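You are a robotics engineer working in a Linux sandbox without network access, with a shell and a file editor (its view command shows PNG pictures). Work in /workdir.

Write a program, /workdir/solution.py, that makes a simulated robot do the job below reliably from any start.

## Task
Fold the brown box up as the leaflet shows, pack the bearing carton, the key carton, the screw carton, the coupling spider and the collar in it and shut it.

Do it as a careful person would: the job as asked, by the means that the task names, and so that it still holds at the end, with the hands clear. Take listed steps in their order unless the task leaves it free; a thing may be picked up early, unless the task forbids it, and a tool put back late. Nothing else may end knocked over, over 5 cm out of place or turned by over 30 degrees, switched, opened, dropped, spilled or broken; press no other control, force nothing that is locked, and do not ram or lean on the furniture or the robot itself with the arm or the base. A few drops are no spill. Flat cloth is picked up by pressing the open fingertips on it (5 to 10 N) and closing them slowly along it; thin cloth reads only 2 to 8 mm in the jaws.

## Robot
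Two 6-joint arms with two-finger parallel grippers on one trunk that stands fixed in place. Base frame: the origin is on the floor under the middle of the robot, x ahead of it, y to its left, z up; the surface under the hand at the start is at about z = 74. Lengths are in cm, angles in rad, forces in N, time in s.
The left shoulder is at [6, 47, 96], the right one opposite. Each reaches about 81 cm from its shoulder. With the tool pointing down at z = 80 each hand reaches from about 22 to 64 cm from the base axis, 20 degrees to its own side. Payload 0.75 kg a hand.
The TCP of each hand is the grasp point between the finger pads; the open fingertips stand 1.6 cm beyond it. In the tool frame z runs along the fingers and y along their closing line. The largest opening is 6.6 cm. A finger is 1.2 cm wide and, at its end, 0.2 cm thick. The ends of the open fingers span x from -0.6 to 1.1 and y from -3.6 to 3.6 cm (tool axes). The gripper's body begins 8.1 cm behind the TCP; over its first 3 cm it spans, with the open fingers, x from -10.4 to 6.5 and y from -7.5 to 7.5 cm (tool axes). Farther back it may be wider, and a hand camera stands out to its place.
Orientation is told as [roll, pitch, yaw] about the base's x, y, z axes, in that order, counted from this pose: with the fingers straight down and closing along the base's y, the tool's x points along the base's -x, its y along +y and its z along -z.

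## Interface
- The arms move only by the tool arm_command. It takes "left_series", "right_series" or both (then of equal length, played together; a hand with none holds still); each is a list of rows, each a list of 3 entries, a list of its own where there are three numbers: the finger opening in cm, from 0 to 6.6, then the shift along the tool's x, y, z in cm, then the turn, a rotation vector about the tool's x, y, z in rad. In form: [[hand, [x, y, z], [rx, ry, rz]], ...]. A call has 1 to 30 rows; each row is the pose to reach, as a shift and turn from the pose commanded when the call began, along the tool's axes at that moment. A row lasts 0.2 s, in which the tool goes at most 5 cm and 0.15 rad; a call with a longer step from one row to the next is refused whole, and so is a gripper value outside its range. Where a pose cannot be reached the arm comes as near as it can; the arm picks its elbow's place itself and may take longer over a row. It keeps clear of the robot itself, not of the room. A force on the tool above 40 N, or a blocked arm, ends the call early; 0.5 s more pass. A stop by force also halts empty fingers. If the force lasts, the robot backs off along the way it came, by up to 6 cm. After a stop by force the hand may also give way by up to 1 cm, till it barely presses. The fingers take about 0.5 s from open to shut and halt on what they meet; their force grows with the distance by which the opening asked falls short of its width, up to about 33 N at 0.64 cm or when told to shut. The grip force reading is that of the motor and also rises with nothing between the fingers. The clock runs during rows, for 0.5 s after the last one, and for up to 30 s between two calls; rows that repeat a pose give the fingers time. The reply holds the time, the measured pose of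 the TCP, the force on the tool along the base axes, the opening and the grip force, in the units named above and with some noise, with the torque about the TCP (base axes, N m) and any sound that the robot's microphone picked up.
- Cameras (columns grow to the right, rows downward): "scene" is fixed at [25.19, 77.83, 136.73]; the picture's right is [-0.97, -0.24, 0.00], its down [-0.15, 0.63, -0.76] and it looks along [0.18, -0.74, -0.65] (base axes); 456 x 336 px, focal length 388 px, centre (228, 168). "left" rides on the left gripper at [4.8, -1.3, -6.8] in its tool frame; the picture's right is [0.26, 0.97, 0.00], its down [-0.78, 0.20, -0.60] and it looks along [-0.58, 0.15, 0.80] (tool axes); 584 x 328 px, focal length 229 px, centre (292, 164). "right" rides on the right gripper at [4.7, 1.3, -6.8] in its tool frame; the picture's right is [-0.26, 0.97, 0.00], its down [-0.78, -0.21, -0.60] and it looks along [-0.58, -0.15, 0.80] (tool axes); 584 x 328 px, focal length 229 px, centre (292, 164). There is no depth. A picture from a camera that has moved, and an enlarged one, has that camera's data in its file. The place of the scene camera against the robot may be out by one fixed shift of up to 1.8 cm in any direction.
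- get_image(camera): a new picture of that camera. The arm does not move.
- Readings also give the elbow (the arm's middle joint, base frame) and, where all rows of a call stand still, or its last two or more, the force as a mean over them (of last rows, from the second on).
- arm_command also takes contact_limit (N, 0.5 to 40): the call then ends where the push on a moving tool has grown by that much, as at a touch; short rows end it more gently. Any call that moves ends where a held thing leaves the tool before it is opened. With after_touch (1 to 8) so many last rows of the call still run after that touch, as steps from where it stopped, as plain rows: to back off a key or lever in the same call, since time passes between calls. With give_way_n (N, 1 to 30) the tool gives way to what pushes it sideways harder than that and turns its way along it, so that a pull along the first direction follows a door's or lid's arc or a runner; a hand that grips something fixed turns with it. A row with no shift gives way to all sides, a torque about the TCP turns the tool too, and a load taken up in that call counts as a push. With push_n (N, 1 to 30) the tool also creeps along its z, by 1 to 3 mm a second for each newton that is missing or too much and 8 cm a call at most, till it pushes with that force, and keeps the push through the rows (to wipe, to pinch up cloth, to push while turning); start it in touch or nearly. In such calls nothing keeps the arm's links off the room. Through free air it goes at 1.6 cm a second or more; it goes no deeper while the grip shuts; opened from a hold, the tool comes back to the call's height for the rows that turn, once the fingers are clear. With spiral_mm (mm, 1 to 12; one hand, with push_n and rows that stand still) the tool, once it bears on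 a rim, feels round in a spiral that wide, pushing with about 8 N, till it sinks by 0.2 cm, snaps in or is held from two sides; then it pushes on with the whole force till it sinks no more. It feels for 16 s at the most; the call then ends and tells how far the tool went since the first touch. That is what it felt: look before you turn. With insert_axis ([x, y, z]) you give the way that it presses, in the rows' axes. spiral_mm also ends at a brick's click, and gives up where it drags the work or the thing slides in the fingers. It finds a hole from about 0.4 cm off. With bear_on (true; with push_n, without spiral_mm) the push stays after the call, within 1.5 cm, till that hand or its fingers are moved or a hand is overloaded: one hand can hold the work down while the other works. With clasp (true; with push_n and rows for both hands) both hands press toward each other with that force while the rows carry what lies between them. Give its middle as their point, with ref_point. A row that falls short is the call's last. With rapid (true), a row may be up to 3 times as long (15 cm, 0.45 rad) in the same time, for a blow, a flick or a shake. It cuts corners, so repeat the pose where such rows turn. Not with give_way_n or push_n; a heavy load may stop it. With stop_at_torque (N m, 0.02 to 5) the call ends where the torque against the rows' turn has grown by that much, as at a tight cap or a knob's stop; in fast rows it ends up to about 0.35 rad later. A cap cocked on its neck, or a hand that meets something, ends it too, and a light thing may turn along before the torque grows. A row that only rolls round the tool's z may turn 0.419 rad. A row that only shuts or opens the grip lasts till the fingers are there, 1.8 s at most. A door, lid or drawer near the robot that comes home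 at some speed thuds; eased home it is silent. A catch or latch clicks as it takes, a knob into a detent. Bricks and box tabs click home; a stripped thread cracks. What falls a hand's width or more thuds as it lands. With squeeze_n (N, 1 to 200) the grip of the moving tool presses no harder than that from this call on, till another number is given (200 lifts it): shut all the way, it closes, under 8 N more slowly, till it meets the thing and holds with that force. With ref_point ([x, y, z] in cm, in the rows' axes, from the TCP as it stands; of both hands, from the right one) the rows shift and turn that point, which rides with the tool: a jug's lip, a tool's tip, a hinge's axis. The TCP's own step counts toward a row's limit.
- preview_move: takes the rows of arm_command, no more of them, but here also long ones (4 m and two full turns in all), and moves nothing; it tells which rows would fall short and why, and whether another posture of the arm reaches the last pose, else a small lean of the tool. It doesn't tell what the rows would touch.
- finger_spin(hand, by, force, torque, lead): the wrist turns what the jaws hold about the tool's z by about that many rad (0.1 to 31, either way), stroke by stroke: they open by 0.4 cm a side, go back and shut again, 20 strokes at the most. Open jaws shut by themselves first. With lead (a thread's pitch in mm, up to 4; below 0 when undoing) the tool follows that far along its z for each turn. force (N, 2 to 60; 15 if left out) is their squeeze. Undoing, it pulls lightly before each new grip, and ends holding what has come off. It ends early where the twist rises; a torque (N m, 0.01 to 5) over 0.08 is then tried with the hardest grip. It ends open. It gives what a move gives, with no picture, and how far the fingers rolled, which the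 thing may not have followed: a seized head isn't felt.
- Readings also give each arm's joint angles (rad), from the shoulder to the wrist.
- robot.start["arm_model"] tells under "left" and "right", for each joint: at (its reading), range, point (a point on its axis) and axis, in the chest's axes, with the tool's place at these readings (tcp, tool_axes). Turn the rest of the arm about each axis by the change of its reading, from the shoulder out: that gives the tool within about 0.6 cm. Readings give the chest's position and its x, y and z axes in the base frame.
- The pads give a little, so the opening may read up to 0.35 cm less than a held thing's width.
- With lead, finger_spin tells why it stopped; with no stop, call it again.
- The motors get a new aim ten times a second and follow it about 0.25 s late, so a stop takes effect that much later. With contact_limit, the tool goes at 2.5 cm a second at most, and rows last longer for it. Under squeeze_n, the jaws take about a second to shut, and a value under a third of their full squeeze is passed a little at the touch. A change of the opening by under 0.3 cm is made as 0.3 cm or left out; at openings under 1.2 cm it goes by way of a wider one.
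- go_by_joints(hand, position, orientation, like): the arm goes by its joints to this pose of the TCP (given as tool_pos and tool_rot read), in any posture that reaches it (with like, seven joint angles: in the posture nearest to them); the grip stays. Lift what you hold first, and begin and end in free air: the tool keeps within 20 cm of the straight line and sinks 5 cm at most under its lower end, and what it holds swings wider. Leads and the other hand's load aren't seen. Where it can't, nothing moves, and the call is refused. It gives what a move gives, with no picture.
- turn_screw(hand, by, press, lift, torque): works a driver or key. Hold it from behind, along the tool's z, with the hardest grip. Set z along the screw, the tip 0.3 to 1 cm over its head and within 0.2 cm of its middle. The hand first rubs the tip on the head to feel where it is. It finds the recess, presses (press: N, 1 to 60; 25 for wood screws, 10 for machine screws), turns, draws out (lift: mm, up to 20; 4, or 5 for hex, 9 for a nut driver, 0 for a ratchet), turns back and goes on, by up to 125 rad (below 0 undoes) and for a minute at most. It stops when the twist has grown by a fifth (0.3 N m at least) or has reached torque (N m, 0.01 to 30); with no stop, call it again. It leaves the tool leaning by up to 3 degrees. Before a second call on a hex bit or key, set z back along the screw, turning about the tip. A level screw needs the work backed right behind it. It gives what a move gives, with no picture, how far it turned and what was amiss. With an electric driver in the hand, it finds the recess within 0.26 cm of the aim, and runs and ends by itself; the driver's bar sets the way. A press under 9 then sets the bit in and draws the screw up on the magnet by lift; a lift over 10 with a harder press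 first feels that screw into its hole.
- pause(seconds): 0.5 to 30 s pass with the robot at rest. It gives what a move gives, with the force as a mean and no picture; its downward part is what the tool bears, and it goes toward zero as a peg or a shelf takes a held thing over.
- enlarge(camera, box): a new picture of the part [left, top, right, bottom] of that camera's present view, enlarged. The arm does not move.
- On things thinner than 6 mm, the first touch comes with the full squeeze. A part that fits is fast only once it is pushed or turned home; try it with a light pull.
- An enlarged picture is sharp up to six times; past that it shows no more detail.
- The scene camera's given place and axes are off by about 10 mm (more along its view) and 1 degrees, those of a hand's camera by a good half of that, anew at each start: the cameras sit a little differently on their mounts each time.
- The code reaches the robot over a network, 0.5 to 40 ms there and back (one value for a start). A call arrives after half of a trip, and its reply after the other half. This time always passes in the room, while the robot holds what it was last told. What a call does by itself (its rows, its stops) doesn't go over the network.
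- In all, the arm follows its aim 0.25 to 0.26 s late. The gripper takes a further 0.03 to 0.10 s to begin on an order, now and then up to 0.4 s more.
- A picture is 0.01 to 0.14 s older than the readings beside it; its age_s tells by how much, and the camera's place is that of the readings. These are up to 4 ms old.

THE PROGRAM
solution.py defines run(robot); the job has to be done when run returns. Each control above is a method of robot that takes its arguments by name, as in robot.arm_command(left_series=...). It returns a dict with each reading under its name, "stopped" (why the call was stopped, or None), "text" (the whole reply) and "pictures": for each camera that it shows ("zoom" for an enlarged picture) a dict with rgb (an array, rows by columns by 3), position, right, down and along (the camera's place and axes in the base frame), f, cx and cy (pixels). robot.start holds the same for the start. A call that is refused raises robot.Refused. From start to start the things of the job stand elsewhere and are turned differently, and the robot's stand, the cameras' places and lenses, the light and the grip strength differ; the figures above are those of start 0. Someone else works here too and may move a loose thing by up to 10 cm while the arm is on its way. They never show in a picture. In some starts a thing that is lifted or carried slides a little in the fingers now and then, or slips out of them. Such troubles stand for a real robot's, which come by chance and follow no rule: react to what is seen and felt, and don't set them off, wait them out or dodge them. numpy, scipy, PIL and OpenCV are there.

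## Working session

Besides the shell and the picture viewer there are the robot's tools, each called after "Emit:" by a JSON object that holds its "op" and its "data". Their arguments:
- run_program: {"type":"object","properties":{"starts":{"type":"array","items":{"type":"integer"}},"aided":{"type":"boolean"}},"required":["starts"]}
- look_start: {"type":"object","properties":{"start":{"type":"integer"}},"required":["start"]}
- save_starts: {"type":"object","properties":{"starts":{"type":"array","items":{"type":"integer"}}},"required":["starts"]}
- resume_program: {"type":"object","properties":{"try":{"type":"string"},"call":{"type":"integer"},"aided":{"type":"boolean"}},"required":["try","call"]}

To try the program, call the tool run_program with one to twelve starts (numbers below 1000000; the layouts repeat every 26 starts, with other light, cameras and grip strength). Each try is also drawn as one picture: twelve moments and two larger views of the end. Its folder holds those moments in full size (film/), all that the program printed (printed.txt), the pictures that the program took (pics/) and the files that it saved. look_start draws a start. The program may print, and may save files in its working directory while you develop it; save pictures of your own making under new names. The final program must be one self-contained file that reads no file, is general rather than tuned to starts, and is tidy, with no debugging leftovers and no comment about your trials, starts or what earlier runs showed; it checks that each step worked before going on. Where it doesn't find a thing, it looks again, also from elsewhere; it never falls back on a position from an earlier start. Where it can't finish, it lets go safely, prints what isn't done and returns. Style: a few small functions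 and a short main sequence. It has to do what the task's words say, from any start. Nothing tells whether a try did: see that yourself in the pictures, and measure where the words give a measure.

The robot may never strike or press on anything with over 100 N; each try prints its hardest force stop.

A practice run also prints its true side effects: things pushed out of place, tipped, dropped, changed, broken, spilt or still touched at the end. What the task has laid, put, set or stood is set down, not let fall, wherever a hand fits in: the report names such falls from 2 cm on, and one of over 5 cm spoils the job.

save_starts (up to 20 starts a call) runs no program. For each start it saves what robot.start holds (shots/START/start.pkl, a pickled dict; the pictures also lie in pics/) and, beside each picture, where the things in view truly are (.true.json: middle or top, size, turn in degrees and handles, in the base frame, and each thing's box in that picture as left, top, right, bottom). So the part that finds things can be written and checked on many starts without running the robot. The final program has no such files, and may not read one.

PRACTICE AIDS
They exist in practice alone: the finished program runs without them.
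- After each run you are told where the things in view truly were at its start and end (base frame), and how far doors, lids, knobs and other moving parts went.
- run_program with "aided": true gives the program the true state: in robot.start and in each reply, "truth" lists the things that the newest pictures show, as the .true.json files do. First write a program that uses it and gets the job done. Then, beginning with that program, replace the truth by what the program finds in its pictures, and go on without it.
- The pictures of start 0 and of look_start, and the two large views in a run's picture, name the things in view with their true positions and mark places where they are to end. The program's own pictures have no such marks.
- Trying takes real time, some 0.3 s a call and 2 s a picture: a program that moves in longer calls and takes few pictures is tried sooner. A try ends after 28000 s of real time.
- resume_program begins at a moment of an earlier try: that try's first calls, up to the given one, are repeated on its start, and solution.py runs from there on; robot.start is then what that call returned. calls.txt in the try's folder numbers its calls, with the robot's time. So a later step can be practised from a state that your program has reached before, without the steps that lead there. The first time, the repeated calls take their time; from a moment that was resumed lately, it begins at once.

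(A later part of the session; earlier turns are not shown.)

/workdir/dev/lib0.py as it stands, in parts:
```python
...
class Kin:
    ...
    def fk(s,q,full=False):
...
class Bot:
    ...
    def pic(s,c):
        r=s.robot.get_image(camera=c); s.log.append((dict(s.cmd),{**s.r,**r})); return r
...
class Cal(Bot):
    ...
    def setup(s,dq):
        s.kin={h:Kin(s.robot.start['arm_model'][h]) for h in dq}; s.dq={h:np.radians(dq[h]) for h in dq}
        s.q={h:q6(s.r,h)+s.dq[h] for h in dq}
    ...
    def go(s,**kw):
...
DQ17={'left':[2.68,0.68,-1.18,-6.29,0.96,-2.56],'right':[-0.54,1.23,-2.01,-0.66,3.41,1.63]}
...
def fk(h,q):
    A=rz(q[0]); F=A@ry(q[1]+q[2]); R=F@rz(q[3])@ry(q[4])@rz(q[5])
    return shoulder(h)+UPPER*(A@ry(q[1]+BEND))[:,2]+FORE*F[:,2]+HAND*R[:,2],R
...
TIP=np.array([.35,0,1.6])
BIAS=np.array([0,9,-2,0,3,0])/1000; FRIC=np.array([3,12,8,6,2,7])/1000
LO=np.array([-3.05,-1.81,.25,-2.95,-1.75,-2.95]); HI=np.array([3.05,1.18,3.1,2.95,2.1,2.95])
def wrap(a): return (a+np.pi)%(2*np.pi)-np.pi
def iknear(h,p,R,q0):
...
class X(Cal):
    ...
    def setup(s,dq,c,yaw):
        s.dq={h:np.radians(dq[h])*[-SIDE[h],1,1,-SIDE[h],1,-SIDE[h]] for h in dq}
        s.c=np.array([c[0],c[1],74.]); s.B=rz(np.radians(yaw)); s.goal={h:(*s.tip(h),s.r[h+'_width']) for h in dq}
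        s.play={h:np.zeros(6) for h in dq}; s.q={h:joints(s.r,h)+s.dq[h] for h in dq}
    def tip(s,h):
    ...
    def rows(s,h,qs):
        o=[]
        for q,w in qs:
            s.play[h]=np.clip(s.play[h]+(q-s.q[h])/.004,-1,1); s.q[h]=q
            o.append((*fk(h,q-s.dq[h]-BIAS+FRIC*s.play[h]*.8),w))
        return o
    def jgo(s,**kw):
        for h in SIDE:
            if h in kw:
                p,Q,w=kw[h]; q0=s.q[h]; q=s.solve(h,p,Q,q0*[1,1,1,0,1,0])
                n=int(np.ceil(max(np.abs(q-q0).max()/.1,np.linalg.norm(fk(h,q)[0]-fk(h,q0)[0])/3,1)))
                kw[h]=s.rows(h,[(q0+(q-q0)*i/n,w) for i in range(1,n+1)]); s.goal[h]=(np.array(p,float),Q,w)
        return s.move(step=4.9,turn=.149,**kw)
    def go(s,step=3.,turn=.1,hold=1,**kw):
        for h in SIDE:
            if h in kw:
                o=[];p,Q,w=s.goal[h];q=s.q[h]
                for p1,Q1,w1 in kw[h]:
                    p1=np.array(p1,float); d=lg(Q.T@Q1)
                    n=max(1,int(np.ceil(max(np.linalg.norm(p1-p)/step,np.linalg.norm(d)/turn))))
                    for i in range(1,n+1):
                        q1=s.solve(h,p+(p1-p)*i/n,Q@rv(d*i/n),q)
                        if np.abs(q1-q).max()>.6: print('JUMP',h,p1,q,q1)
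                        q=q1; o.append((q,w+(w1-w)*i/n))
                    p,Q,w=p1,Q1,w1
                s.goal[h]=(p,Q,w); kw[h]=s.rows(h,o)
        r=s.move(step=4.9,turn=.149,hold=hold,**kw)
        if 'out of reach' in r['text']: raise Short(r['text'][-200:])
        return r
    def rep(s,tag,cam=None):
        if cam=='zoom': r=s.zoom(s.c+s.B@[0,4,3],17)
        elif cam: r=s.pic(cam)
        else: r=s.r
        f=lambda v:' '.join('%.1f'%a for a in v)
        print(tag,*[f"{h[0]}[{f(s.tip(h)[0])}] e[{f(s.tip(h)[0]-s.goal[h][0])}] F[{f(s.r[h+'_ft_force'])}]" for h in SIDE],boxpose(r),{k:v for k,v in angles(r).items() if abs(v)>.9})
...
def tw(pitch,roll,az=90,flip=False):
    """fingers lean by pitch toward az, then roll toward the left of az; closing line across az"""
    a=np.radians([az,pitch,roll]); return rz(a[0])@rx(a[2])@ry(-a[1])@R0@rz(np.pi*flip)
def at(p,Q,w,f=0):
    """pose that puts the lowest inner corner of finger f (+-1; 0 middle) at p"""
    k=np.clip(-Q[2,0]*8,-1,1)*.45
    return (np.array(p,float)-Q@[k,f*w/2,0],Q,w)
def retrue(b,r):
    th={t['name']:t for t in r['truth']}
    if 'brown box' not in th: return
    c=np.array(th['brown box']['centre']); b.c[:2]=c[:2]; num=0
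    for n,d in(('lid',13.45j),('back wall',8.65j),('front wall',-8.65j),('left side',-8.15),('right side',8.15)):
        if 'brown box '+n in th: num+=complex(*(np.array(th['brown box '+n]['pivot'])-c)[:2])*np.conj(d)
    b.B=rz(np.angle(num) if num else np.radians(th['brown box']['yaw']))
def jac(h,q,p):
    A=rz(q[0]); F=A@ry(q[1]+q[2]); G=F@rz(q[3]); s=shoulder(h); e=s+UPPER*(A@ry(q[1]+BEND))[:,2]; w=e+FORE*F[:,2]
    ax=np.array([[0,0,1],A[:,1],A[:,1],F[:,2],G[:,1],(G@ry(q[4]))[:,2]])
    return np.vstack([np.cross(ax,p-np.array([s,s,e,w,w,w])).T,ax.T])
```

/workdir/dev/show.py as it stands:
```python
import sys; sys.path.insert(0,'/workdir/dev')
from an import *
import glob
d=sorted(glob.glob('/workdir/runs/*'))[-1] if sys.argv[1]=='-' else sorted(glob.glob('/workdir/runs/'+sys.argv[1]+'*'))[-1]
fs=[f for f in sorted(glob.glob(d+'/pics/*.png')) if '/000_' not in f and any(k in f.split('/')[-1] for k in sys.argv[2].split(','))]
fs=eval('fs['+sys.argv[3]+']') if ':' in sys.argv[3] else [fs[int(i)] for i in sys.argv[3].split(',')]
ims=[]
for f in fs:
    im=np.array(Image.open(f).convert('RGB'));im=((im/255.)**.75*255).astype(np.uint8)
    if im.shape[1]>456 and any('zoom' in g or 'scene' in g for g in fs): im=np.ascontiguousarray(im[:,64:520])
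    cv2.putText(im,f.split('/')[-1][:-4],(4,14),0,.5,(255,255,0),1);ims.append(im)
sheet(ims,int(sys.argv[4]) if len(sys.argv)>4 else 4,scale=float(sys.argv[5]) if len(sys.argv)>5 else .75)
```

```bash
cd /workdir && python3 - <<'E'
s=open('dev/lib0.py').read()
s=s.replace("""        for q,w in qs:
            s.play[h]=np.clip(s.play[h]+(q-s.q[h])/.004,-1,1); s.q[h]=q
            o.append((*fk(h,q-s.dq[h]-BIAS+FRIC*s.play[h]*.8),w))""","""        for q,w,F in qs:
            s.play[h]=np.clip(s.play[h]+(q-s.q[h])/.004,-1,1); s.q[h]=q; p,R=fk(h,q); s.F[h]=F
            o.append((*fk(h,q-s.dq[h]-BIAS+FRIC*s.play[h]*.8+jac(h,q,p+R@TIP)[:3].T@(s.B@F)/100/KK),w))""")
s=s.replace("(q0+(q-q0)*i/n,w) for","(q0+(q-q0)*i/n,w,np.zeros(3)) for")
s=s.replace("s.play={h:np.zeros(6) for h in dq};","s.play={h:np.zeros(6) for h in dq}; s.F={h:np.zeros(3) for h in dq};")
s=s.replace("""q=s.q[h]
                for p1,Q1,w1 in kw[h]:
""","""q=s.q[h];F=s.F[h]
                for p1,Q1,w1,*F1 in kw[h]:
                    F1=np.array(F1[0] if F1 else [0,0,0],float)
""")
s=s.replace("""o.append((q,w+(w1-w)*i/n))
                    p,Q,w=p1,Q1,w1""","""o.append((q,w+(w1-w)*i/n,F+(F1-F)*i/n))
                    p,Q,w,F=p1,Q1,w1,F1""")
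s=s.replace("def at(p,Q,w,f=0):","def at(p,Q,w,f=0,F=(0,0,0)):").replace("-Q@[k,f*w/2,0],Q,w)","-Q@[k,f*w/2,0],Q,w,F)")
s=s.replace("def wrap(a)","KK=np.array([130,200,210,45,100,30.])\ndef wrap(a)")
open('dev/lib0.py','w').write(s)
E
cat > dev/e3.py <<'E'
def job(b,robot):
    b.setup(DQ17,[34.8,2.0],2.45)
    L=tw(20,0,-90)
    def arc(a,r,N=0): a=np.radians(a); return at([8.15+r*np.cos(a),-5,r*np.sin(a)],Rr,4,-1,[-N*np.cos(a),0,-N*np.sin(a)])
    b.jgo(left=at([-4,4,3],L,6.6),right=at([14.5,-5,3],tw(35,8),4,-1))
    for roll,N,st in((10,8,.5),(10,8,2),(10,4,3)):
        Rr=tw(35+roll/2,roll)
        b.go(left=[at([-4,4,3],L,6.6)],right=[at([14.3,-5,3],Rr,4,-1)]); retrue(b,b.pic('scene'))
        b.go(left=[at([-4,4,.3],L,6.6),at([-4,4,.3],L,6.6,0,[0,0,-20])],right=[at([14.,-5,0],Rr,4,-1,[0,0,-3])],step=1)
        b.rep('down')
        b.go(right=[at([13,-5,0],Rr,4,-1,[0,0,-3]),at([13,-5,0],Rr,4,-1,[-N,0,-3]),at([13,-5,0],Rr,4,-1,[-N,0,-1])]+[arc(a,4.85,N) for a in np.linspace(0,50,int(4.2/st)+2)[1:]],step=st); b.rep('up','right')
        b.go(right=[arc(40,7)],step=1); b.rep('off','zoom')
E
cat dev/lib0.py dev/e3.py > solution.py; python3 dev/mock.py 17 | cut -c1-100 | grep -v 'F\['
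```

```text
Traceback (most recent call last):
  File "/workdir/dev/mock.py", line 29, in <module>
    runpy.run_path('/workdir/solution.py')['run'](Mock(int(sys.argv[1])))
    ~~~~~~~~~~~~~~~~~~~~~~~~~~~~~~~~~~~~~~~~~~~~~^^^^^^^^^^^^^^^^^^^^^^^^
  File "/workdir/solution.py", line 183, in run
    try: job(b,robot)
         ~~~^^^^^^^^^
  File "/workdir/solution.py", line 210, in job
    b.jgo(left=at([-4,4,3],L,6.6),right=at([14.5,-5,3],tw(35,8),4,-1))
    ~~~~~^^^^^^^^^^^^^^^^^^^^^^^^^^^^^^^^^^^^^^^^^^^^^^^^^^^^^^^^^^^^^
  File "/workdir/solution.py", line 152, in jgo
    p,Q,w=kw[h]; q0=s.q[h]; q=s.solve(h,p,Q,q0*[1,1,1,0,1,0])
    ^^^^^
ValueError: too many values to unpack (expected 3)
```

Emit:
{"op": "run_program", "data": {"starts": [17], "aided": true}}

```text
start 17: the program crashed; ended at 0 s after 0 calls; force stops 0; side effects: none; picture: runs/012_start17/film.png
truly, at the start (base frame, cm): brown box middle [34.8, 2.0, 74.1], turned 2.0 degrees; bearing carton middle [59.6, 17.3, 74.9], turned -93.0 degrees; brown box inside top [34.8, 2.2, 74.3], turned 2.0 degrees; key carton middle [54.4, 9.2, 74.9], turned -106.0 degrees; screw carton middle [57.0, -0.6, 75.0], turned 59.0 degrees; coupling spider middle [59.1, -12.1, 74.8], turned 162.0 degrees; collar middle [57.5, -25.2, 74.8], turned -1.0 degrees; brown box inner wall middle [35.5, -14.5, 74.1], turned to 0.0 degrees (shut 90.0, open 0.0); brown box wall top middle [35.4, -11.8, 74.1], turned to -0.0 degrees (shut 90.0, open 0.0); brown box front wall middle [35.2, -9.0, 74.1], turned to -0.0 degrees (shut 90.0, open 0.0); brown box left front ear middle [24.7, -9.7, 74.1], turned to -0.0 degrees (shut 90.0, open 0.0); brown box lid middle [33.8, 23.6, 74.1], turned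 to 0.0 degrees (shut 90.0, open 0.0); brown box back wall middle [34.3, 13.1, 74.1], turned to -0.0 degrees (shut 90.0, open 0.0); brown box right front ear middle [45.8, -8.7, 74.1], turned to -0.0 degrees (shut 90.0, open 0.0); brown box right lid wing middle [43.4, 24.4, 74.1], turned to 0.0 degrees (shut 90.0, open 0.0); brown box right back ear middle [44.8, 13.5, 74.1], turned to 0.0 degrees (shut 90.0, open 0.0)
truly, at the end (base frame, cm): brown box middle [34.8, 2.0, 74.1], turned 2.0 degrees; bearing carton middle [59.6, 17.3, 74.9], turned -93.0 degrees; brown box inside top [34.8, 2.2, 74.3], turned 2.0 degrees; key carton middle [54.4, 9.2, 74.9], turned -106.0 degrees; screw carton middle [57.0, -0.6, 75.0], turned 59.0 degrees; coupling spider middle [59.1, -12.1, 74.8], turned 162.0 degrees; collar middle [57.5, -25.2, 74.8], turned -1.0 degrees; brown box inner wall middle [35.5, -14.5, 74.1], turned to 0.0 degrees (shut 90.0, open 0.0); brown box wall top middle [35.4, -11.8, 74.1], turned to -0.0 degrees (shut 90.0, open 0.0); brown box front wall middle [35.2, -9.0, 74.1], turned to -0.0 degrees (shut 90.0, open 0.0); brown box left front ear middle [24.7, -9.7, 74.1], turned to -0.0 degrees (shut 90.0, open 0.0); brown box lid middle [33.8, 23.6, 74.1], turned to 0.0 degrees (shut 90.0, open 0.0); brown box back wall middle [34.3, 13.1, 74.1], turned to -0.0 degrees (shut 90.0, open 0.0); brown box right front ear middle [45.8, -8.7, 74.1], turned to -0.0 degrees (shut 90.0, open 0.0); brown box right lid wing middle [43.4, 24.4, 74.1], turned to 0.0 degrees (shut 90.0, open 0.0); brown box right back ear middle [44.8, 13.5, 74.1], turned to 0.0 degrees (shut 90.0, open 0.0)
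truly, parts that move: brown box inner wall turns from 90 (shut) to 0 (open) degrees: 0 at the start, 0 to 0 on the way, 0 at the end; brown box wall top turns from 90 (shut) to 0 (open) degrees: -0 at the start, -0 to -0 on the way, -0 at the end; brown box front wall turns from 90 (shut) to 0 (open) degrees: -0 at the start, -0 to -0 on the way, -0 at the end; brown box left front ear turns from 90 (shut) to 0 (open) degrees: -0 at the start, -0 to -0 on the way, -0 at the end; brown box lid turns from 90 (shut) to 0 (open) degrees: 0 at the start, 0 to 0 on the way, 0 at the end; brown box back wall turns from 90 (shut) to 0 (open) degrees: -0 at the start, -0 to -0 on the way, -0 at the end; brown box right front ear turns from 90 (shut) to 0 (open) degrees: -0 at the start, -0 to -0 on the way, -0 at the end; brown box right lid wing turns from 90 (shut) to 0 (open) degrees: 0 at the start, 0 to 0 on the way, 0 at the end
Traceback (most recent call last):
  File "solution.py", line 183, in run
    try: job(b,robot)
         ~~~^^^^^^^^^
  File "solution.py", line 210, in job
    b.jgo(left=at([-4,4,3],L,6.6),right=at([14.5,-5,3],tw(35,8),4,-1))
    ~~~~~^^^^^^^^^^^^^^^^^^^^^^^^^^^^^^^^^^^^^^^^^^^^^^^^^^^^^^^^^^^^^
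  File "solution.py", line 152, in jgo
    p,Q,w=kw[h]; q0=s.q[h]; q=s.solve(h,p,Q,q0*[1,1,1,0,1,0])
    ^^^^^
ValueError: too many values to unpack (expected 3)
```

```bash
cd /workdir && cat runs/012*/out.txt; python3 dev/show.py - zoom,right 0:10 3 .65
```

```text
Traceback (most recent call last):
  File "/workdir/dev/show.py", line 12, in <module>
    sheet(ims,int(sys.argv[4]) if len(sys.argv)>4 else 4,scale=float(sys.argv[5]) if len(sys.argv)>5 else .75)
    ~~~~~^^^^^^^^^^^^^^^^^^^^^^^^^^^^^^^^^^^^^^^^^^^^^^^^^^^^^^^^^^^^^^^^^^^^^^^^^^^^^^^^^^^^^^^^^^^^^^^^^^^^^
  File "/workdir/dev/an.py", line 20, in sheet
    h=max(i.shape[0] for i in ims);w=max(i.shape[1] for i in ims)
ValueError: max() iterable argument is empty
```

```bash
cd /workdir && sed -i 's/p,Q,w=kw\[h\]; q0/p,Q,w=kw[h][:3]; q0/' dev/lib0.py; cat dev/lib0.py dev/e3.py > solution.py; python3 dev/mock.py 17 | cut -c1-100 | grep -v 'F\['
```

```text
call 1 platform 5.5 hands 2.3 q5 0.51
```

Emit:
{"op": "run_program", "data": {"starts": [17], "aided": true}}

```text
start 17: the program ran to its end; ended at 25 s after 22 calls; force stops 0; side effects: spares box is still touched; picture: runs/013_start17/film.png
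truly, at the start (base frame, cm): brown box middle [34.8, 2.0, 74.1], turned 2.0 degrees; bearing carton middle [59.6, 17.3, 74.9], turned -93.0 degrees; brown box inside top [34.8, 2.2, 74.3], turned 2.0 degrees; key carton middle [54.4, 9.2, 74.9], turned -106.0 degrees; screw carton middle [57.0, -0.6, 75.0], turned 59.0 degrees; coupling spider middle [59.1, -12.1, 74.8], turned 162.0 degrees; collar middle [57.5, -25.2, 74.8], turned -1.0 degrees; brown box inner wall middle [35.5, -14.5, 74.1], turned to 0.0 degrees (shut 90.0, open 0.0); brown box wall top middle [35.4, -11.8, 74.1], turned to -0.0 degrees (shut 90.0, open 0.0); brown box front wall middle [35.2, -9.0, 74.1], turned to -0.0 degrees (shut 90.0, open 0.0); brown box left front ear middle [24.7, -9.7, 74.1], turned to -0.0 degrees (shut 90.0, open 0.0); brown box lid middle [33.8, 23.6, 74.1], turned to 0.0 degrees (shut 90.0, open 0.0); brown box back wall middle [34.3, 13.1, 74.1], turned to -0.0 degrees (shut 90.0, open 0.0); brown box right front ear middle [45.8, -8.7, 74.1], turned to -0.0 degrees (shut 90.0, open 0.0); brown box right lid wing middle [43.4, 24.4, 74.1], turned to 0.0 degrees (shut 90.0, open 0.0); brown box right back ear middle [44.8, 13.5, 74.1], turned to 0.0 degrees (shut 90.0, open 0.0)
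truly, at the end (base frame, cm): brown box middle [33.4, 1.5, 74.1], turned -6.0 degrees; bearing carton middle [59.6, 17.3, 74.9], turned -93.0 degrees; brown box inside top [33.4, 1.7, 74.3], turned -6.0 degrees; key carton middle [54.4, 9.2, 74.9], turned -106.0 degrees; screw carton middle [57.0, -0.6, 75.0], turned 59.0 degrees; coupling spider middle [59.1, -12.1, 74.8], turned 162.0 degrees; collar middle [57.5, -25.2, 74.8], turned -1.0 degrees; brown box back wall middle [34.4, 12.5, 74.2], turned to 0.3 degrees (shut 90.0, open 0.0); brown box left side middle [22.9, 2.5, 74.2], turned to 0.5 degrees (shut 90.0, open 0.0); brown box right side middle [43.9, 0.5, 74.2], turned to -0.0 degrees (shut 90.0, open 0.0); brown box right front ear middle [42.8, -10.7, 74.2], turned to 0.1 degrees (shut 90.0, open 0.0); brown box left back ear middle [23.9, 13.5, 74.2], turned to 0.7 degrees (shut 90.0, open 0.0); brown box front wall middle [32.3, -9.5, 74.2], turned to 0.5 degrees (shut 90.0, open 0.0); brown box right back ear middle [44.9, 11.4, 74.1], turned to 0.1 degrees (shut 90.0, open 0.0); brown box wall top middle [32.0, -12.3, 74.2], turned to -0.0 degrees (shut 90.0, open 0.0); brown box left front ear middle [21.8, -8.7, 74.2], turned to -0.0 degrees (shut 90.0, open 0.0)
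truly, parts that move: brown box inner wall turns from 90 (shut) to 0 (open) degrees: 0 at the start, 0 to 0 on the way, -0 at the end; brown box wall top turns from 90 (shut) to 0 (open) degrees: -0 at the start, -0 to -0 on the way, -0 at the end; brown box front wall turns from 90 (shut) to 0 (open) degrees: -0 at the start, -0 to 0.5 on the way, 0.5 at the end; brown box left front ear turns from 90 (shut) to 0 (open) degrees: -0 at the start, -0 to -0 on the way, -0 at the end; brown box lid turns from 90 (shut) to 0 (open) degrees: 0 at the start, -0.4 to 0 on the way, -0.4 at the end; brown box back wall turns from 90 (shut) to 0 (open) degrees: -0 at the start, -0 to 0.4 on the way, 0.3 at the end; brown box right front ear turns from 90 (shut) to 0 (open) degrees: -0 at the start, -0 to 0.1 on the way, 0.1 at the end; brown box right lid wing turns from 90 (shut) to 0 (open) degrees: 0 at the start, 0 to 0 on the way, 0 at the end
```

```bash
cd /workdir && cat runs/013*/out.txt; python3 dev/show.py - zoom,right 0:10 3 .65
```

```text
down l[-3.9 3.7 0.6] e[0.1 0.1 0.2] F[-1.1 3.5 25.9] r[12.1 -4.8 0.6] e[0.0 -0.1 -0.1] F[1.1 -1.0 5.9] ([34.8, 2.0, 74.1], 2.0, 0) {}
up l[-4.2 3.6 0.6] e[-0.2 0.0 0.1] F[-1.5 2.3 29.4] r[7.5 -4.4 2.3] e[-1.9 0.2 -2.1] F[7.2 6.2 -3.6] ([34.2, 1.5, 74.1], -1.0, 0) {}
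off l[-4.2 3.6 0.6] e[-0.2 0.0 0.1] F[-1.6 3.0 29.7] r[11.6 -4.6 5.1] e[-0.0 0.1 -0.0] F[-6.3 -4.3 1.9] ([34.2, 1.5, 74.1], -1.0, 0) {}
down l[-4.1 3.7 0.6] e[-0.1 0.1 0.2] F[-1.9 2.1 29.0] r[12.2 -4.8 0.6] e[0.1 -0.1 -0.0] F[-1.1 -2.0 5.9] ([34.0, 1.7, 74.1], -2.0, 0) {}
up l[-4.3 3.6 0.6] e[-0.3 0.1 0.2] F[-2.2 2.9 31.4] r[7.4 -4.6 2.4] e[-1.9 0.0 -2.0] F[5.6 4.3 -3.7] ([33.6, 1.4, 74.1], -4.0, 0) {}
off l[-4.3 3.6 0.6] e[-0.3 0.1 0.2] F[-1.2 3.6 30.2] r[11.6 -4.6 5.2] e[0.0 0.1 0.1] F[-6.1 -4.0 1.7] ([33.6, 1.4, 74.1], -4.0, 0) {}
down l[-4.2 3.6 0.6] e[-0.2 0.1 0.1] F[-0.7 2.9 29.0] r[12.1 -4.8 0.7] e[0.0 -0.2 0.1] F[-1.7 -3.8 6.9] ([33.5, 1.6, 74.1], -5.0, 0) {}
up l[-4.2 3.6 0.6] e[-0.2 0.0 0.1] F[-2.0 3.4 30.4] r[8.4 -4.7 3.4] e[-0.9 -0.1 -1.0] F[5.7 4.1 -4.5] ([33.4, 1.5, 74.1], -6.0, 0) {}
off l[-4.2 3.6 0.6] e[-0.2 0.0 0.1] F[-2.3 3.4 30.3] r[11.5 -4.6 5.2] e[-0.1 0.0 0.1] F[-6.4 -4.3 1.9] ([33.4, 1.5, 74.1], -6.0, 0) {}
```

```bash
cd /workdir; ls; wc dev/*; cat dev/lib0.py
```

```text
dev
pics
runs
shots
solution.py
start0
view
   68   159  4118 dev/an.py
   17    32   854 dev/e1.py
   15    37   764 dev/e2.py
   12    26   852 dev/e3.py
   58   169  3821 dev/geo.py
   16    57  1037 dev/kin.py
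  205   699 10975 dev/lib0.py
   29    92  1592 dev/mock.py
   12    74   844 dev/show.py
  432  1345 24857 total
import numpy as np, pickle, time, cv2
from scipy.spatial.transform import Rotation as Rot
np.set_printoptions(precision=2, suppress=True, linewidth=200)
R0 = np.diag([-1., 1, -1])
def rv(v): return Rot.from_rotvec(v).as_matrix()
def lg(R): return Rot.from_matrix(R).as_rotvec()
def from_rpy(a): return Rot.from_euler('xyz', a).as_matrix() @ R0
def to_rpy(R): return Rot.from_matrix(R @ R0).as_euler('xyz')
def unit(v): v=np.asarray(v,float); return v/np.linalg.norm(v)
class Kin:
    def __init__(s, m):
        k=[0,1,3,4,5,6]
        s.at=np.array(m['at'])[k]; s.rng=np.array(m['range'])[k]
        s.pt=np.array(m['point'])[k]+[0,0,96]; s.ax=np.array([unit(m['axis'][i]) for i in k])
        s.p=np.array(m['tcp'])+[0,0,96]; s.R=Rot.from_matrix(np.array(m['tool_axes']).T).as_matrix()
    def fk(s,q,full=False):
        R=np.eye(3);t=np.zeros(3);P=[];A=[]
        Rs=Rot.from_rotvec(s.ax*(q-s.at)[:,None]).as_matrix()
        for i in range(6):
            P.append(R@s.pt[i]+t);A.append(R@s.ax[i])
            t=R@(s.pt[i]-Rs[i]@s.pt[i])+t;R=R@Rs[i]
        p=R@s.p+t
        if full:
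            P=np.array(P);A=np.array(A)
            return p,R@s.R,np.vstack([np.cross(A,p-P).T,A.T]),P
        return p,R@s.R
    def ik(s,p,R,q):
        q=q.copy()
        for _ in range(60):
            a,B,J,_p=s.fk(q,True); e=np.r_[p-a,20*lg(R@B.T)]
            if np.abs(e).max()<1e-3: break
            J=J*np.array([1,1,1,20,20,20])[:,None]
            d=np.linalg.solve(J.T@J+.05*np.eye(6),J.T@e)
            q=np.clip(q+d/max(1,np.abs(d).max()/.3),s.rng[:,0],s.rng[:,1])
        return q,np.abs(e).max()
def q6(r,h): return np.array(r[h+'_joint angles'])[[0,1,3,4,5,6]]
class Bot:
    def __init__(s, robot):
        s.robot=robot; s.r=robot.start; s.log=[]
        s.cmd={h:(np.array(s.r[h+'_tool_pos']),from_rpy(s.r[h+'_tool_rot']),s.r[h+'_width']) for h in('left','right')}
    def meas(s,h): return np.array(s.r[h+'_tool_pos']),from_rpy(s.r[h+'_tool_rot'])
    def move(s,step=4.,hold=1,turn=.14,**kw):
        ser={}
        for h in('left','right'):
            if h not in kw: continue
            wps=kw.pop(h); p0,Q0,w0=s.cmd[h]; p,Q,w=p0,Q0,w0; rows=[]
            for p1,Q1,w1 in wps:
                p1=np.array(p1,float); d=lg(Q.T@Q1)
                n=max(1,int(np.ceil(max(np.linalg.norm(p1-p)/step,np.linalg.norm(d)/turn))))
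                for i in range(1,n+1):
                    rows.append((p+(p1-p)*i/n,Q@rv(d*i/n),min(6.6,w1)))
                p,Q,w=p1,Q1,w1
            ser[h]=rows
        n=max(map(len,ser.values()))+hold
        for h in ser: ser[h]+= [ser[h][-1]]*(n-len(ser[h]))
        for i in range(0,n,30):
            a={}
            for h in ser:
                p0,Q0,_=s.cmd[h]
                a[h+'_series']=[[float(w),(Q0.T@(p-p0)).tolist(),lg(Q0.T@Q).tolist()] for p,Q,w in ser[h][i:i+30]]
                s.cmd[h]=ser[h][i:i+30][-1]
            s.r=s.robot.arm_command(**a,**kw)
            s.log.append((dict(s.cmd),s.r))
            extra=[l for l in s.r['text'].split('\n') if not l.startswith(('clock','left_','right_','chest','left joints','right joints'))]
            if s.r['stopped'] or extra: print('  !',s.r['stopped'],extra)
            if s.r['stopped'] or 'out of reach' in s.r['text']:
                for h in ser: s.cmd[h]=(*s.meas(h),s.cmd[h][2])
                break
        return s.r
    def pic(s,c):
        r=s.robot.get_image(camera=c); s.log.append((dict(s.cmd),{**s.r,**r})); return r
    def save(s): pickle.dump((s.robot.start,s.log),open('log.pkl','wb'))
def lean(h,p,a,spin=0):
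    """tool leaning by a away from the shoulder, spun about z"""
    d=np.array(p[:2])-[6,47 if h=='left' else -47]; az=np.arctan2(d[1],d[0])
    return rv([0,0,az])@rv([0,-a,0])@R0@rv([0,0,spin])
def angles(r):
    return {t['name'][10:]:t['now'] for t in r['truth'] if t['name'].startswith('brown box') and 'now' in t}
def boxpose(r):
    t=[t for t in r['truth'] if t['name']=='brown box']
    return (t[0]['centre'],t[0]['yaw'],t[0]['tilt']) if t else None
import sys
class Cal(Bot):
    """commands in true coordinates, given joint offsets"""
    def setup(s,dq):
        s.kin={h:Kin(s.robot.start['arm_model'][h]) for h in dq}; s.dq={h:np.radians(dq[h]) for h in dq}
        s.q={h:q6(s.r,h)+s.dq[h] for h in dq}
    def true(s,h): return s.kin[h].fk(q6(s.r,h)+s.dq[h])
    def go(s,**kw):
        for h in('left','right'):
            if h in kw:
                o=[]
                for p,Q,w in kw[h]:
                    s.q[h],e=s.kin[h].ik(np.array(p,float),Q,s.q[h])
                    if e>.1: print('IK',h,p,e)
                    o.append((*s.kin[h].fk(s.q[h]-s.dq[h]),w))
                kw[h]=o
        return s.move(**kw)
    def zoom(s,P,half,cam='scene'):
        p=s.robot.start['pictures'][cam];d=np.array(P)-p['position'];z=d@p['along'];x=(d@p['right'])/z*p['f']+p['cx'];y=(d@p['down'])/z*p['f']+p['cy'];k=half/z*p['f']
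        r=s.robot.enlarge(camera=cam,box=[max(0,int(x-k*1.357)),max(0,int(y-k)),min(456,int(x+k*1.357)),min(336,int(y+k))]); s.log.append((dict(s.cmd),{**s.r,**r})); return r
DQ17={'left':[2.68,0.68,-1.18,-6.29,0.96,-2.56],'right':[-0.54,1.23,-2.01,-0.66,3.41,1.63]}
def frame(z,y):
    z=unit(z);y=np.array(y,float);y=unit(y-z*(y@z));return np.c_[np.cross(y,z),y,z]
SIDE = {'left': 1, 'right': -1}
UPPER, BEND, FORE, HAND = 30.585, 0.196, 30.0, 19.97
def rx(a): c,s=np.cos(a),np.sin(a); return np.array([[1,0,0],[0,c,-s],[0,s,c]])
def ry(a): c,s=np.cos(a),np.sin(a); return np.array([[c,0,s],[0,1,0],[-s,0,c]])
def rz(a): c,s=np.cos(a),np.sin(a); return np.array([[c,-s,0],[s,c,0],[0,0,1]])
def shoulder(h): return np.array([6.,47*SIDE[h],96])
def joints(r,h): s=-SIDE[h]; return np.array(r[h+'_joint angles'])[[0,1,3,4,5,6]]*[s,1,1,s,1,s]
def fk(h,q):
    A=rz(q[0]); F=A@ry(q[1]+q[2]); R=F@rz(q[3])@ry(q[4])@rz(q[5])
    return shoulder(h)+UPPER*(A@ry(q[1]+BEND))[:,2]+FORE*F[:,2]+HAND*R[:,2],R
def ik(h,p,R):
    w=p-HAND*R[:,2]-shoulder(h); d=np.linalg.norm(w)
    e=np.arccos(np.clip((d*d-UPPER**2-FORE**2)/(2*UPPER*FORE),-1,1))
    a=np.arctan2(np.hypot(w[0],w[1]),w[2])-np.arctan2(FORE*np.sin(e),UPPER+FORE*np.cos(e))
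    az=np.arctan2(w[1],w[0]); M=(rz(az)@ry(a+e)).T@R
    return np.array([az,a-BEND,e+BEND,np.arctan2(M[1,2],M[0,2]),np.arccos(np.clip(M[2,2],-1,1)),np.arctan2(M[2,1],-M[2,0])])

TIP=np.array([.35,0,1.6])
BIAS=np.array([0,9,-2,0,3,0])/1000; FRIC=np.array([3,12,8,6,2,7])/1000
LO=np.array([-3.05,-1.81,.25,-2.95,-1.75,-2.95]); HI=np.array([3.05,1.18,3.1,2.95,2.1,2.95])
KK=np.array([130,200,210,45,100,30.])
def wrap(a): return (a+np.pi)%(2*np.pi)-np.pi
def iknear(h,p,R,q0):
    q=ik(h,p,R); q2=q*[1,1,1,1,-1,1]+[0,0,0,np.pi,0,np.pi]; q2[[3,5]]=wrap(q2[[3,5]])
    return min((q,q2),key=lambda a:np.abs(a-q0)[3:].sum()+100*((a<LO)|(a>HI))[3:].any())
class Short(Exception): pass
class X(Cal):
    """tip poses in the box frame"""
    def setup(s,dq,c,yaw):
        s.dq={h:np.radians(dq[h])*[-SIDE[h],1,1,-SIDE[h],1,-SIDE[h]] for h in dq}
        s.c=np.array([c[0],c[1],74.]); s.B=rz(np.radians(yaw)); s.goal={h:(*s.tip(h),s.r[h+'_width']) for h in dq}
        s.play={h:np.zeros(6) for h in dq}; s.F={h:np.zeros(3) for h in dq}; s.q={h:joints(s.r,h)+s.dq[h] for h in dq}
    def tip(s,h):
        p,R=fk(h,joints(s.r,h)+s.dq[h]); return s.B.T@(p+R@TIP-s.c),s.B.T@R
    def solve(s,h,p,Q,q0):
        R=s.B@Q; P=s.c+s.B@np.array(p,float)-R@TIP; q=iknear(h,P,R,q0)
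        if np.linalg.norm(fk(h,q)[0]-P)>.1 or ((q<LO)|(q>HI)).any(): raise Short(f'IK {h} {p} {q}')
        return q
    def rows(s,h,qs):
        o=[]
        for q,w,F in qs:
            s.play[h]=np.clip(s.play[h]+(q-s.q[h])/.004,-1,1); s.q[h]=q; p,R=fk(h,q); s.F[h]=F
            o.append((*fk(h,q-s.dq[h]-BIAS+FRIC*s.play[h]*.8+jac(h,q,p+R@TIP)[:3].T@(s.B@F)/100/KK),w))
        return o
    def jgo(s,**kw):
        for h in SIDE:
            if h in kw:
                p,Q,w=kw[h][:3]; q0=s.q[h]; q=s.solve(h,p,Q,q0*[1,1,1,0,1,0])
                n=int(np.ceil(max(np.abs(q-q0).max()/.1,np.linalg.norm(fk(h,q)[0]-fk(h,q0)[0])/3,1)))
                kw[h]=s.rows(h,[(q0+(q-q0)*i/n,w,np.zeros(3)) for i in range(1,n+1)]); s.goal[h]=(np.array(p,float),Q,w)
        return s.move(step=4.9,turn=.149,**kw)
    def go(s,step=3.,turn=.1,hold=1,**kw):
        for h in SIDE:
            if h in kw:
                o=[];p,Q,w=s.goal[h];q=s.q[h];F=s.F[h]
                for p1,Q1,w1,*F1 in kw[h]:
                    F1=np.array(F1[0] if F1 else [0,0,0],float)
                    p1=np.array(p1,float); d=lg(Q.T@Q1)
                    n=max(1,int(np.ceil(max(np.linalg.norm(p1-p)/step,np.linalg.norm(d)/turn))))
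                    for i in range(1,n+1):
                        q1=s.solve(h,p+(p1-p)*i/n,Q@rv(d*i/n),q)
                        if np.abs(q1-q).max()>.6: print('JUMP',h,p1,q,q1)
                        q=q1; o.append((q,w+(w1-w)*i/n,F+(F1-F)*i/n))
                    p,Q,w,F=p1,Q1,w1,F1
                s.goal[h]=(p,Q,w); kw[h]=s.rows(h,o)
        r=s.move(step=4.9,turn=.149,hold=hold,**kw)
        if 'out of reach' in r['text']: raise Short(r['text'][-200:])
        return r
    def rep(s,tag,cam=None):
        if cam=='zoom': r=s.zoom(s.c+s.B@[0,4,3],17)
        elif cam: r=s.pic(cam)
        else: r=s.r
        f=lambda v:' '.join('%.1f'%a for a in v)
        print(tag,*[f"{h[0]}[{f(s.tip(h)[0])}] e[{f(s.tip(h)[0]-s.goal[h][0])}] F[{f(s.r[h+'_ft_force'])}]" for h in SIDE],boxpose(r),{k:v for k,v in angles(r).items() if abs(v)>.9})
def tool(az,lean,spin=0): a=np.radians([az,lean,spin]); return rz(a[0])@ry(-a[1])@R0@rz(a[2])
def run(robot):
    b=X(robot); out=sys.stdout
    if robot.__class__.__name__!='Mock': sys.stdout=open('out.txt','w',buffering=1)
    try: job(b,robot)
    except Short as e: print('SHORT',e)
    finally:
        sys.stdout=out
        if robot.__class__.__name__!='Mock': b.save()
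def tw(pitch,roll,az=90,flip=False):
    """fingers lean by pitch toward az, then roll toward the left of az; closing line across az"""
    a=np.radians([az,pitch,roll]); return rz(a[0])@rx(a[2])@ry(-a[1])@R0@rz(np.pi*flip)
def at(p,Q,w,f=0,F=(0,0,0)):
    """pose that puts the lowest inner corner of finger f (+-1; 0 middle) at p"""
    k=np.clip(-Q[2,0]*8,-1,1)*.45
    return (np.array(p,float)-Q@[k,f*w/2,0],Q,w,F)
def retrue(b,r):
    th={t['name']:t for t in r['truth']}
    if 'brown box' not in th: return
    c=np.array(th['brown box']['centre']); b.c[:2]=c[:2]; num=0
    for n,d in(('lid',13.45j),('back wall',8.65j),('front wall',-8.65j),('left side',-8.15),('right side',8.15)):
        if 'brown box '+n in th: num+=complex(*(np.array(th['brown box '+n]['pivot'])-c)[:2])*np.conj(d)
    b.B=rz(np.angle(num) if num else np.radians(th['brown box']['yaw']))
def jac(h,q,p):
    A=rz(q[0]); F=A@ry(q[1]+q[2]); G=F@rz(q[3]); s=shoulder(h); e=s+UPPER*(A@ry(q[1]+BEND))[:,2]; w=e+FORE*F[:,2]
    ax=np.array([[0,0,1],A[:,1],A[:,1],F[:,2],G[:,1],(G@ry(q[4]))[:,2]])
    return np.vstack([np.cross(ax,p-np.array([s,s,e,w,w,w])).T,ax.T])
```

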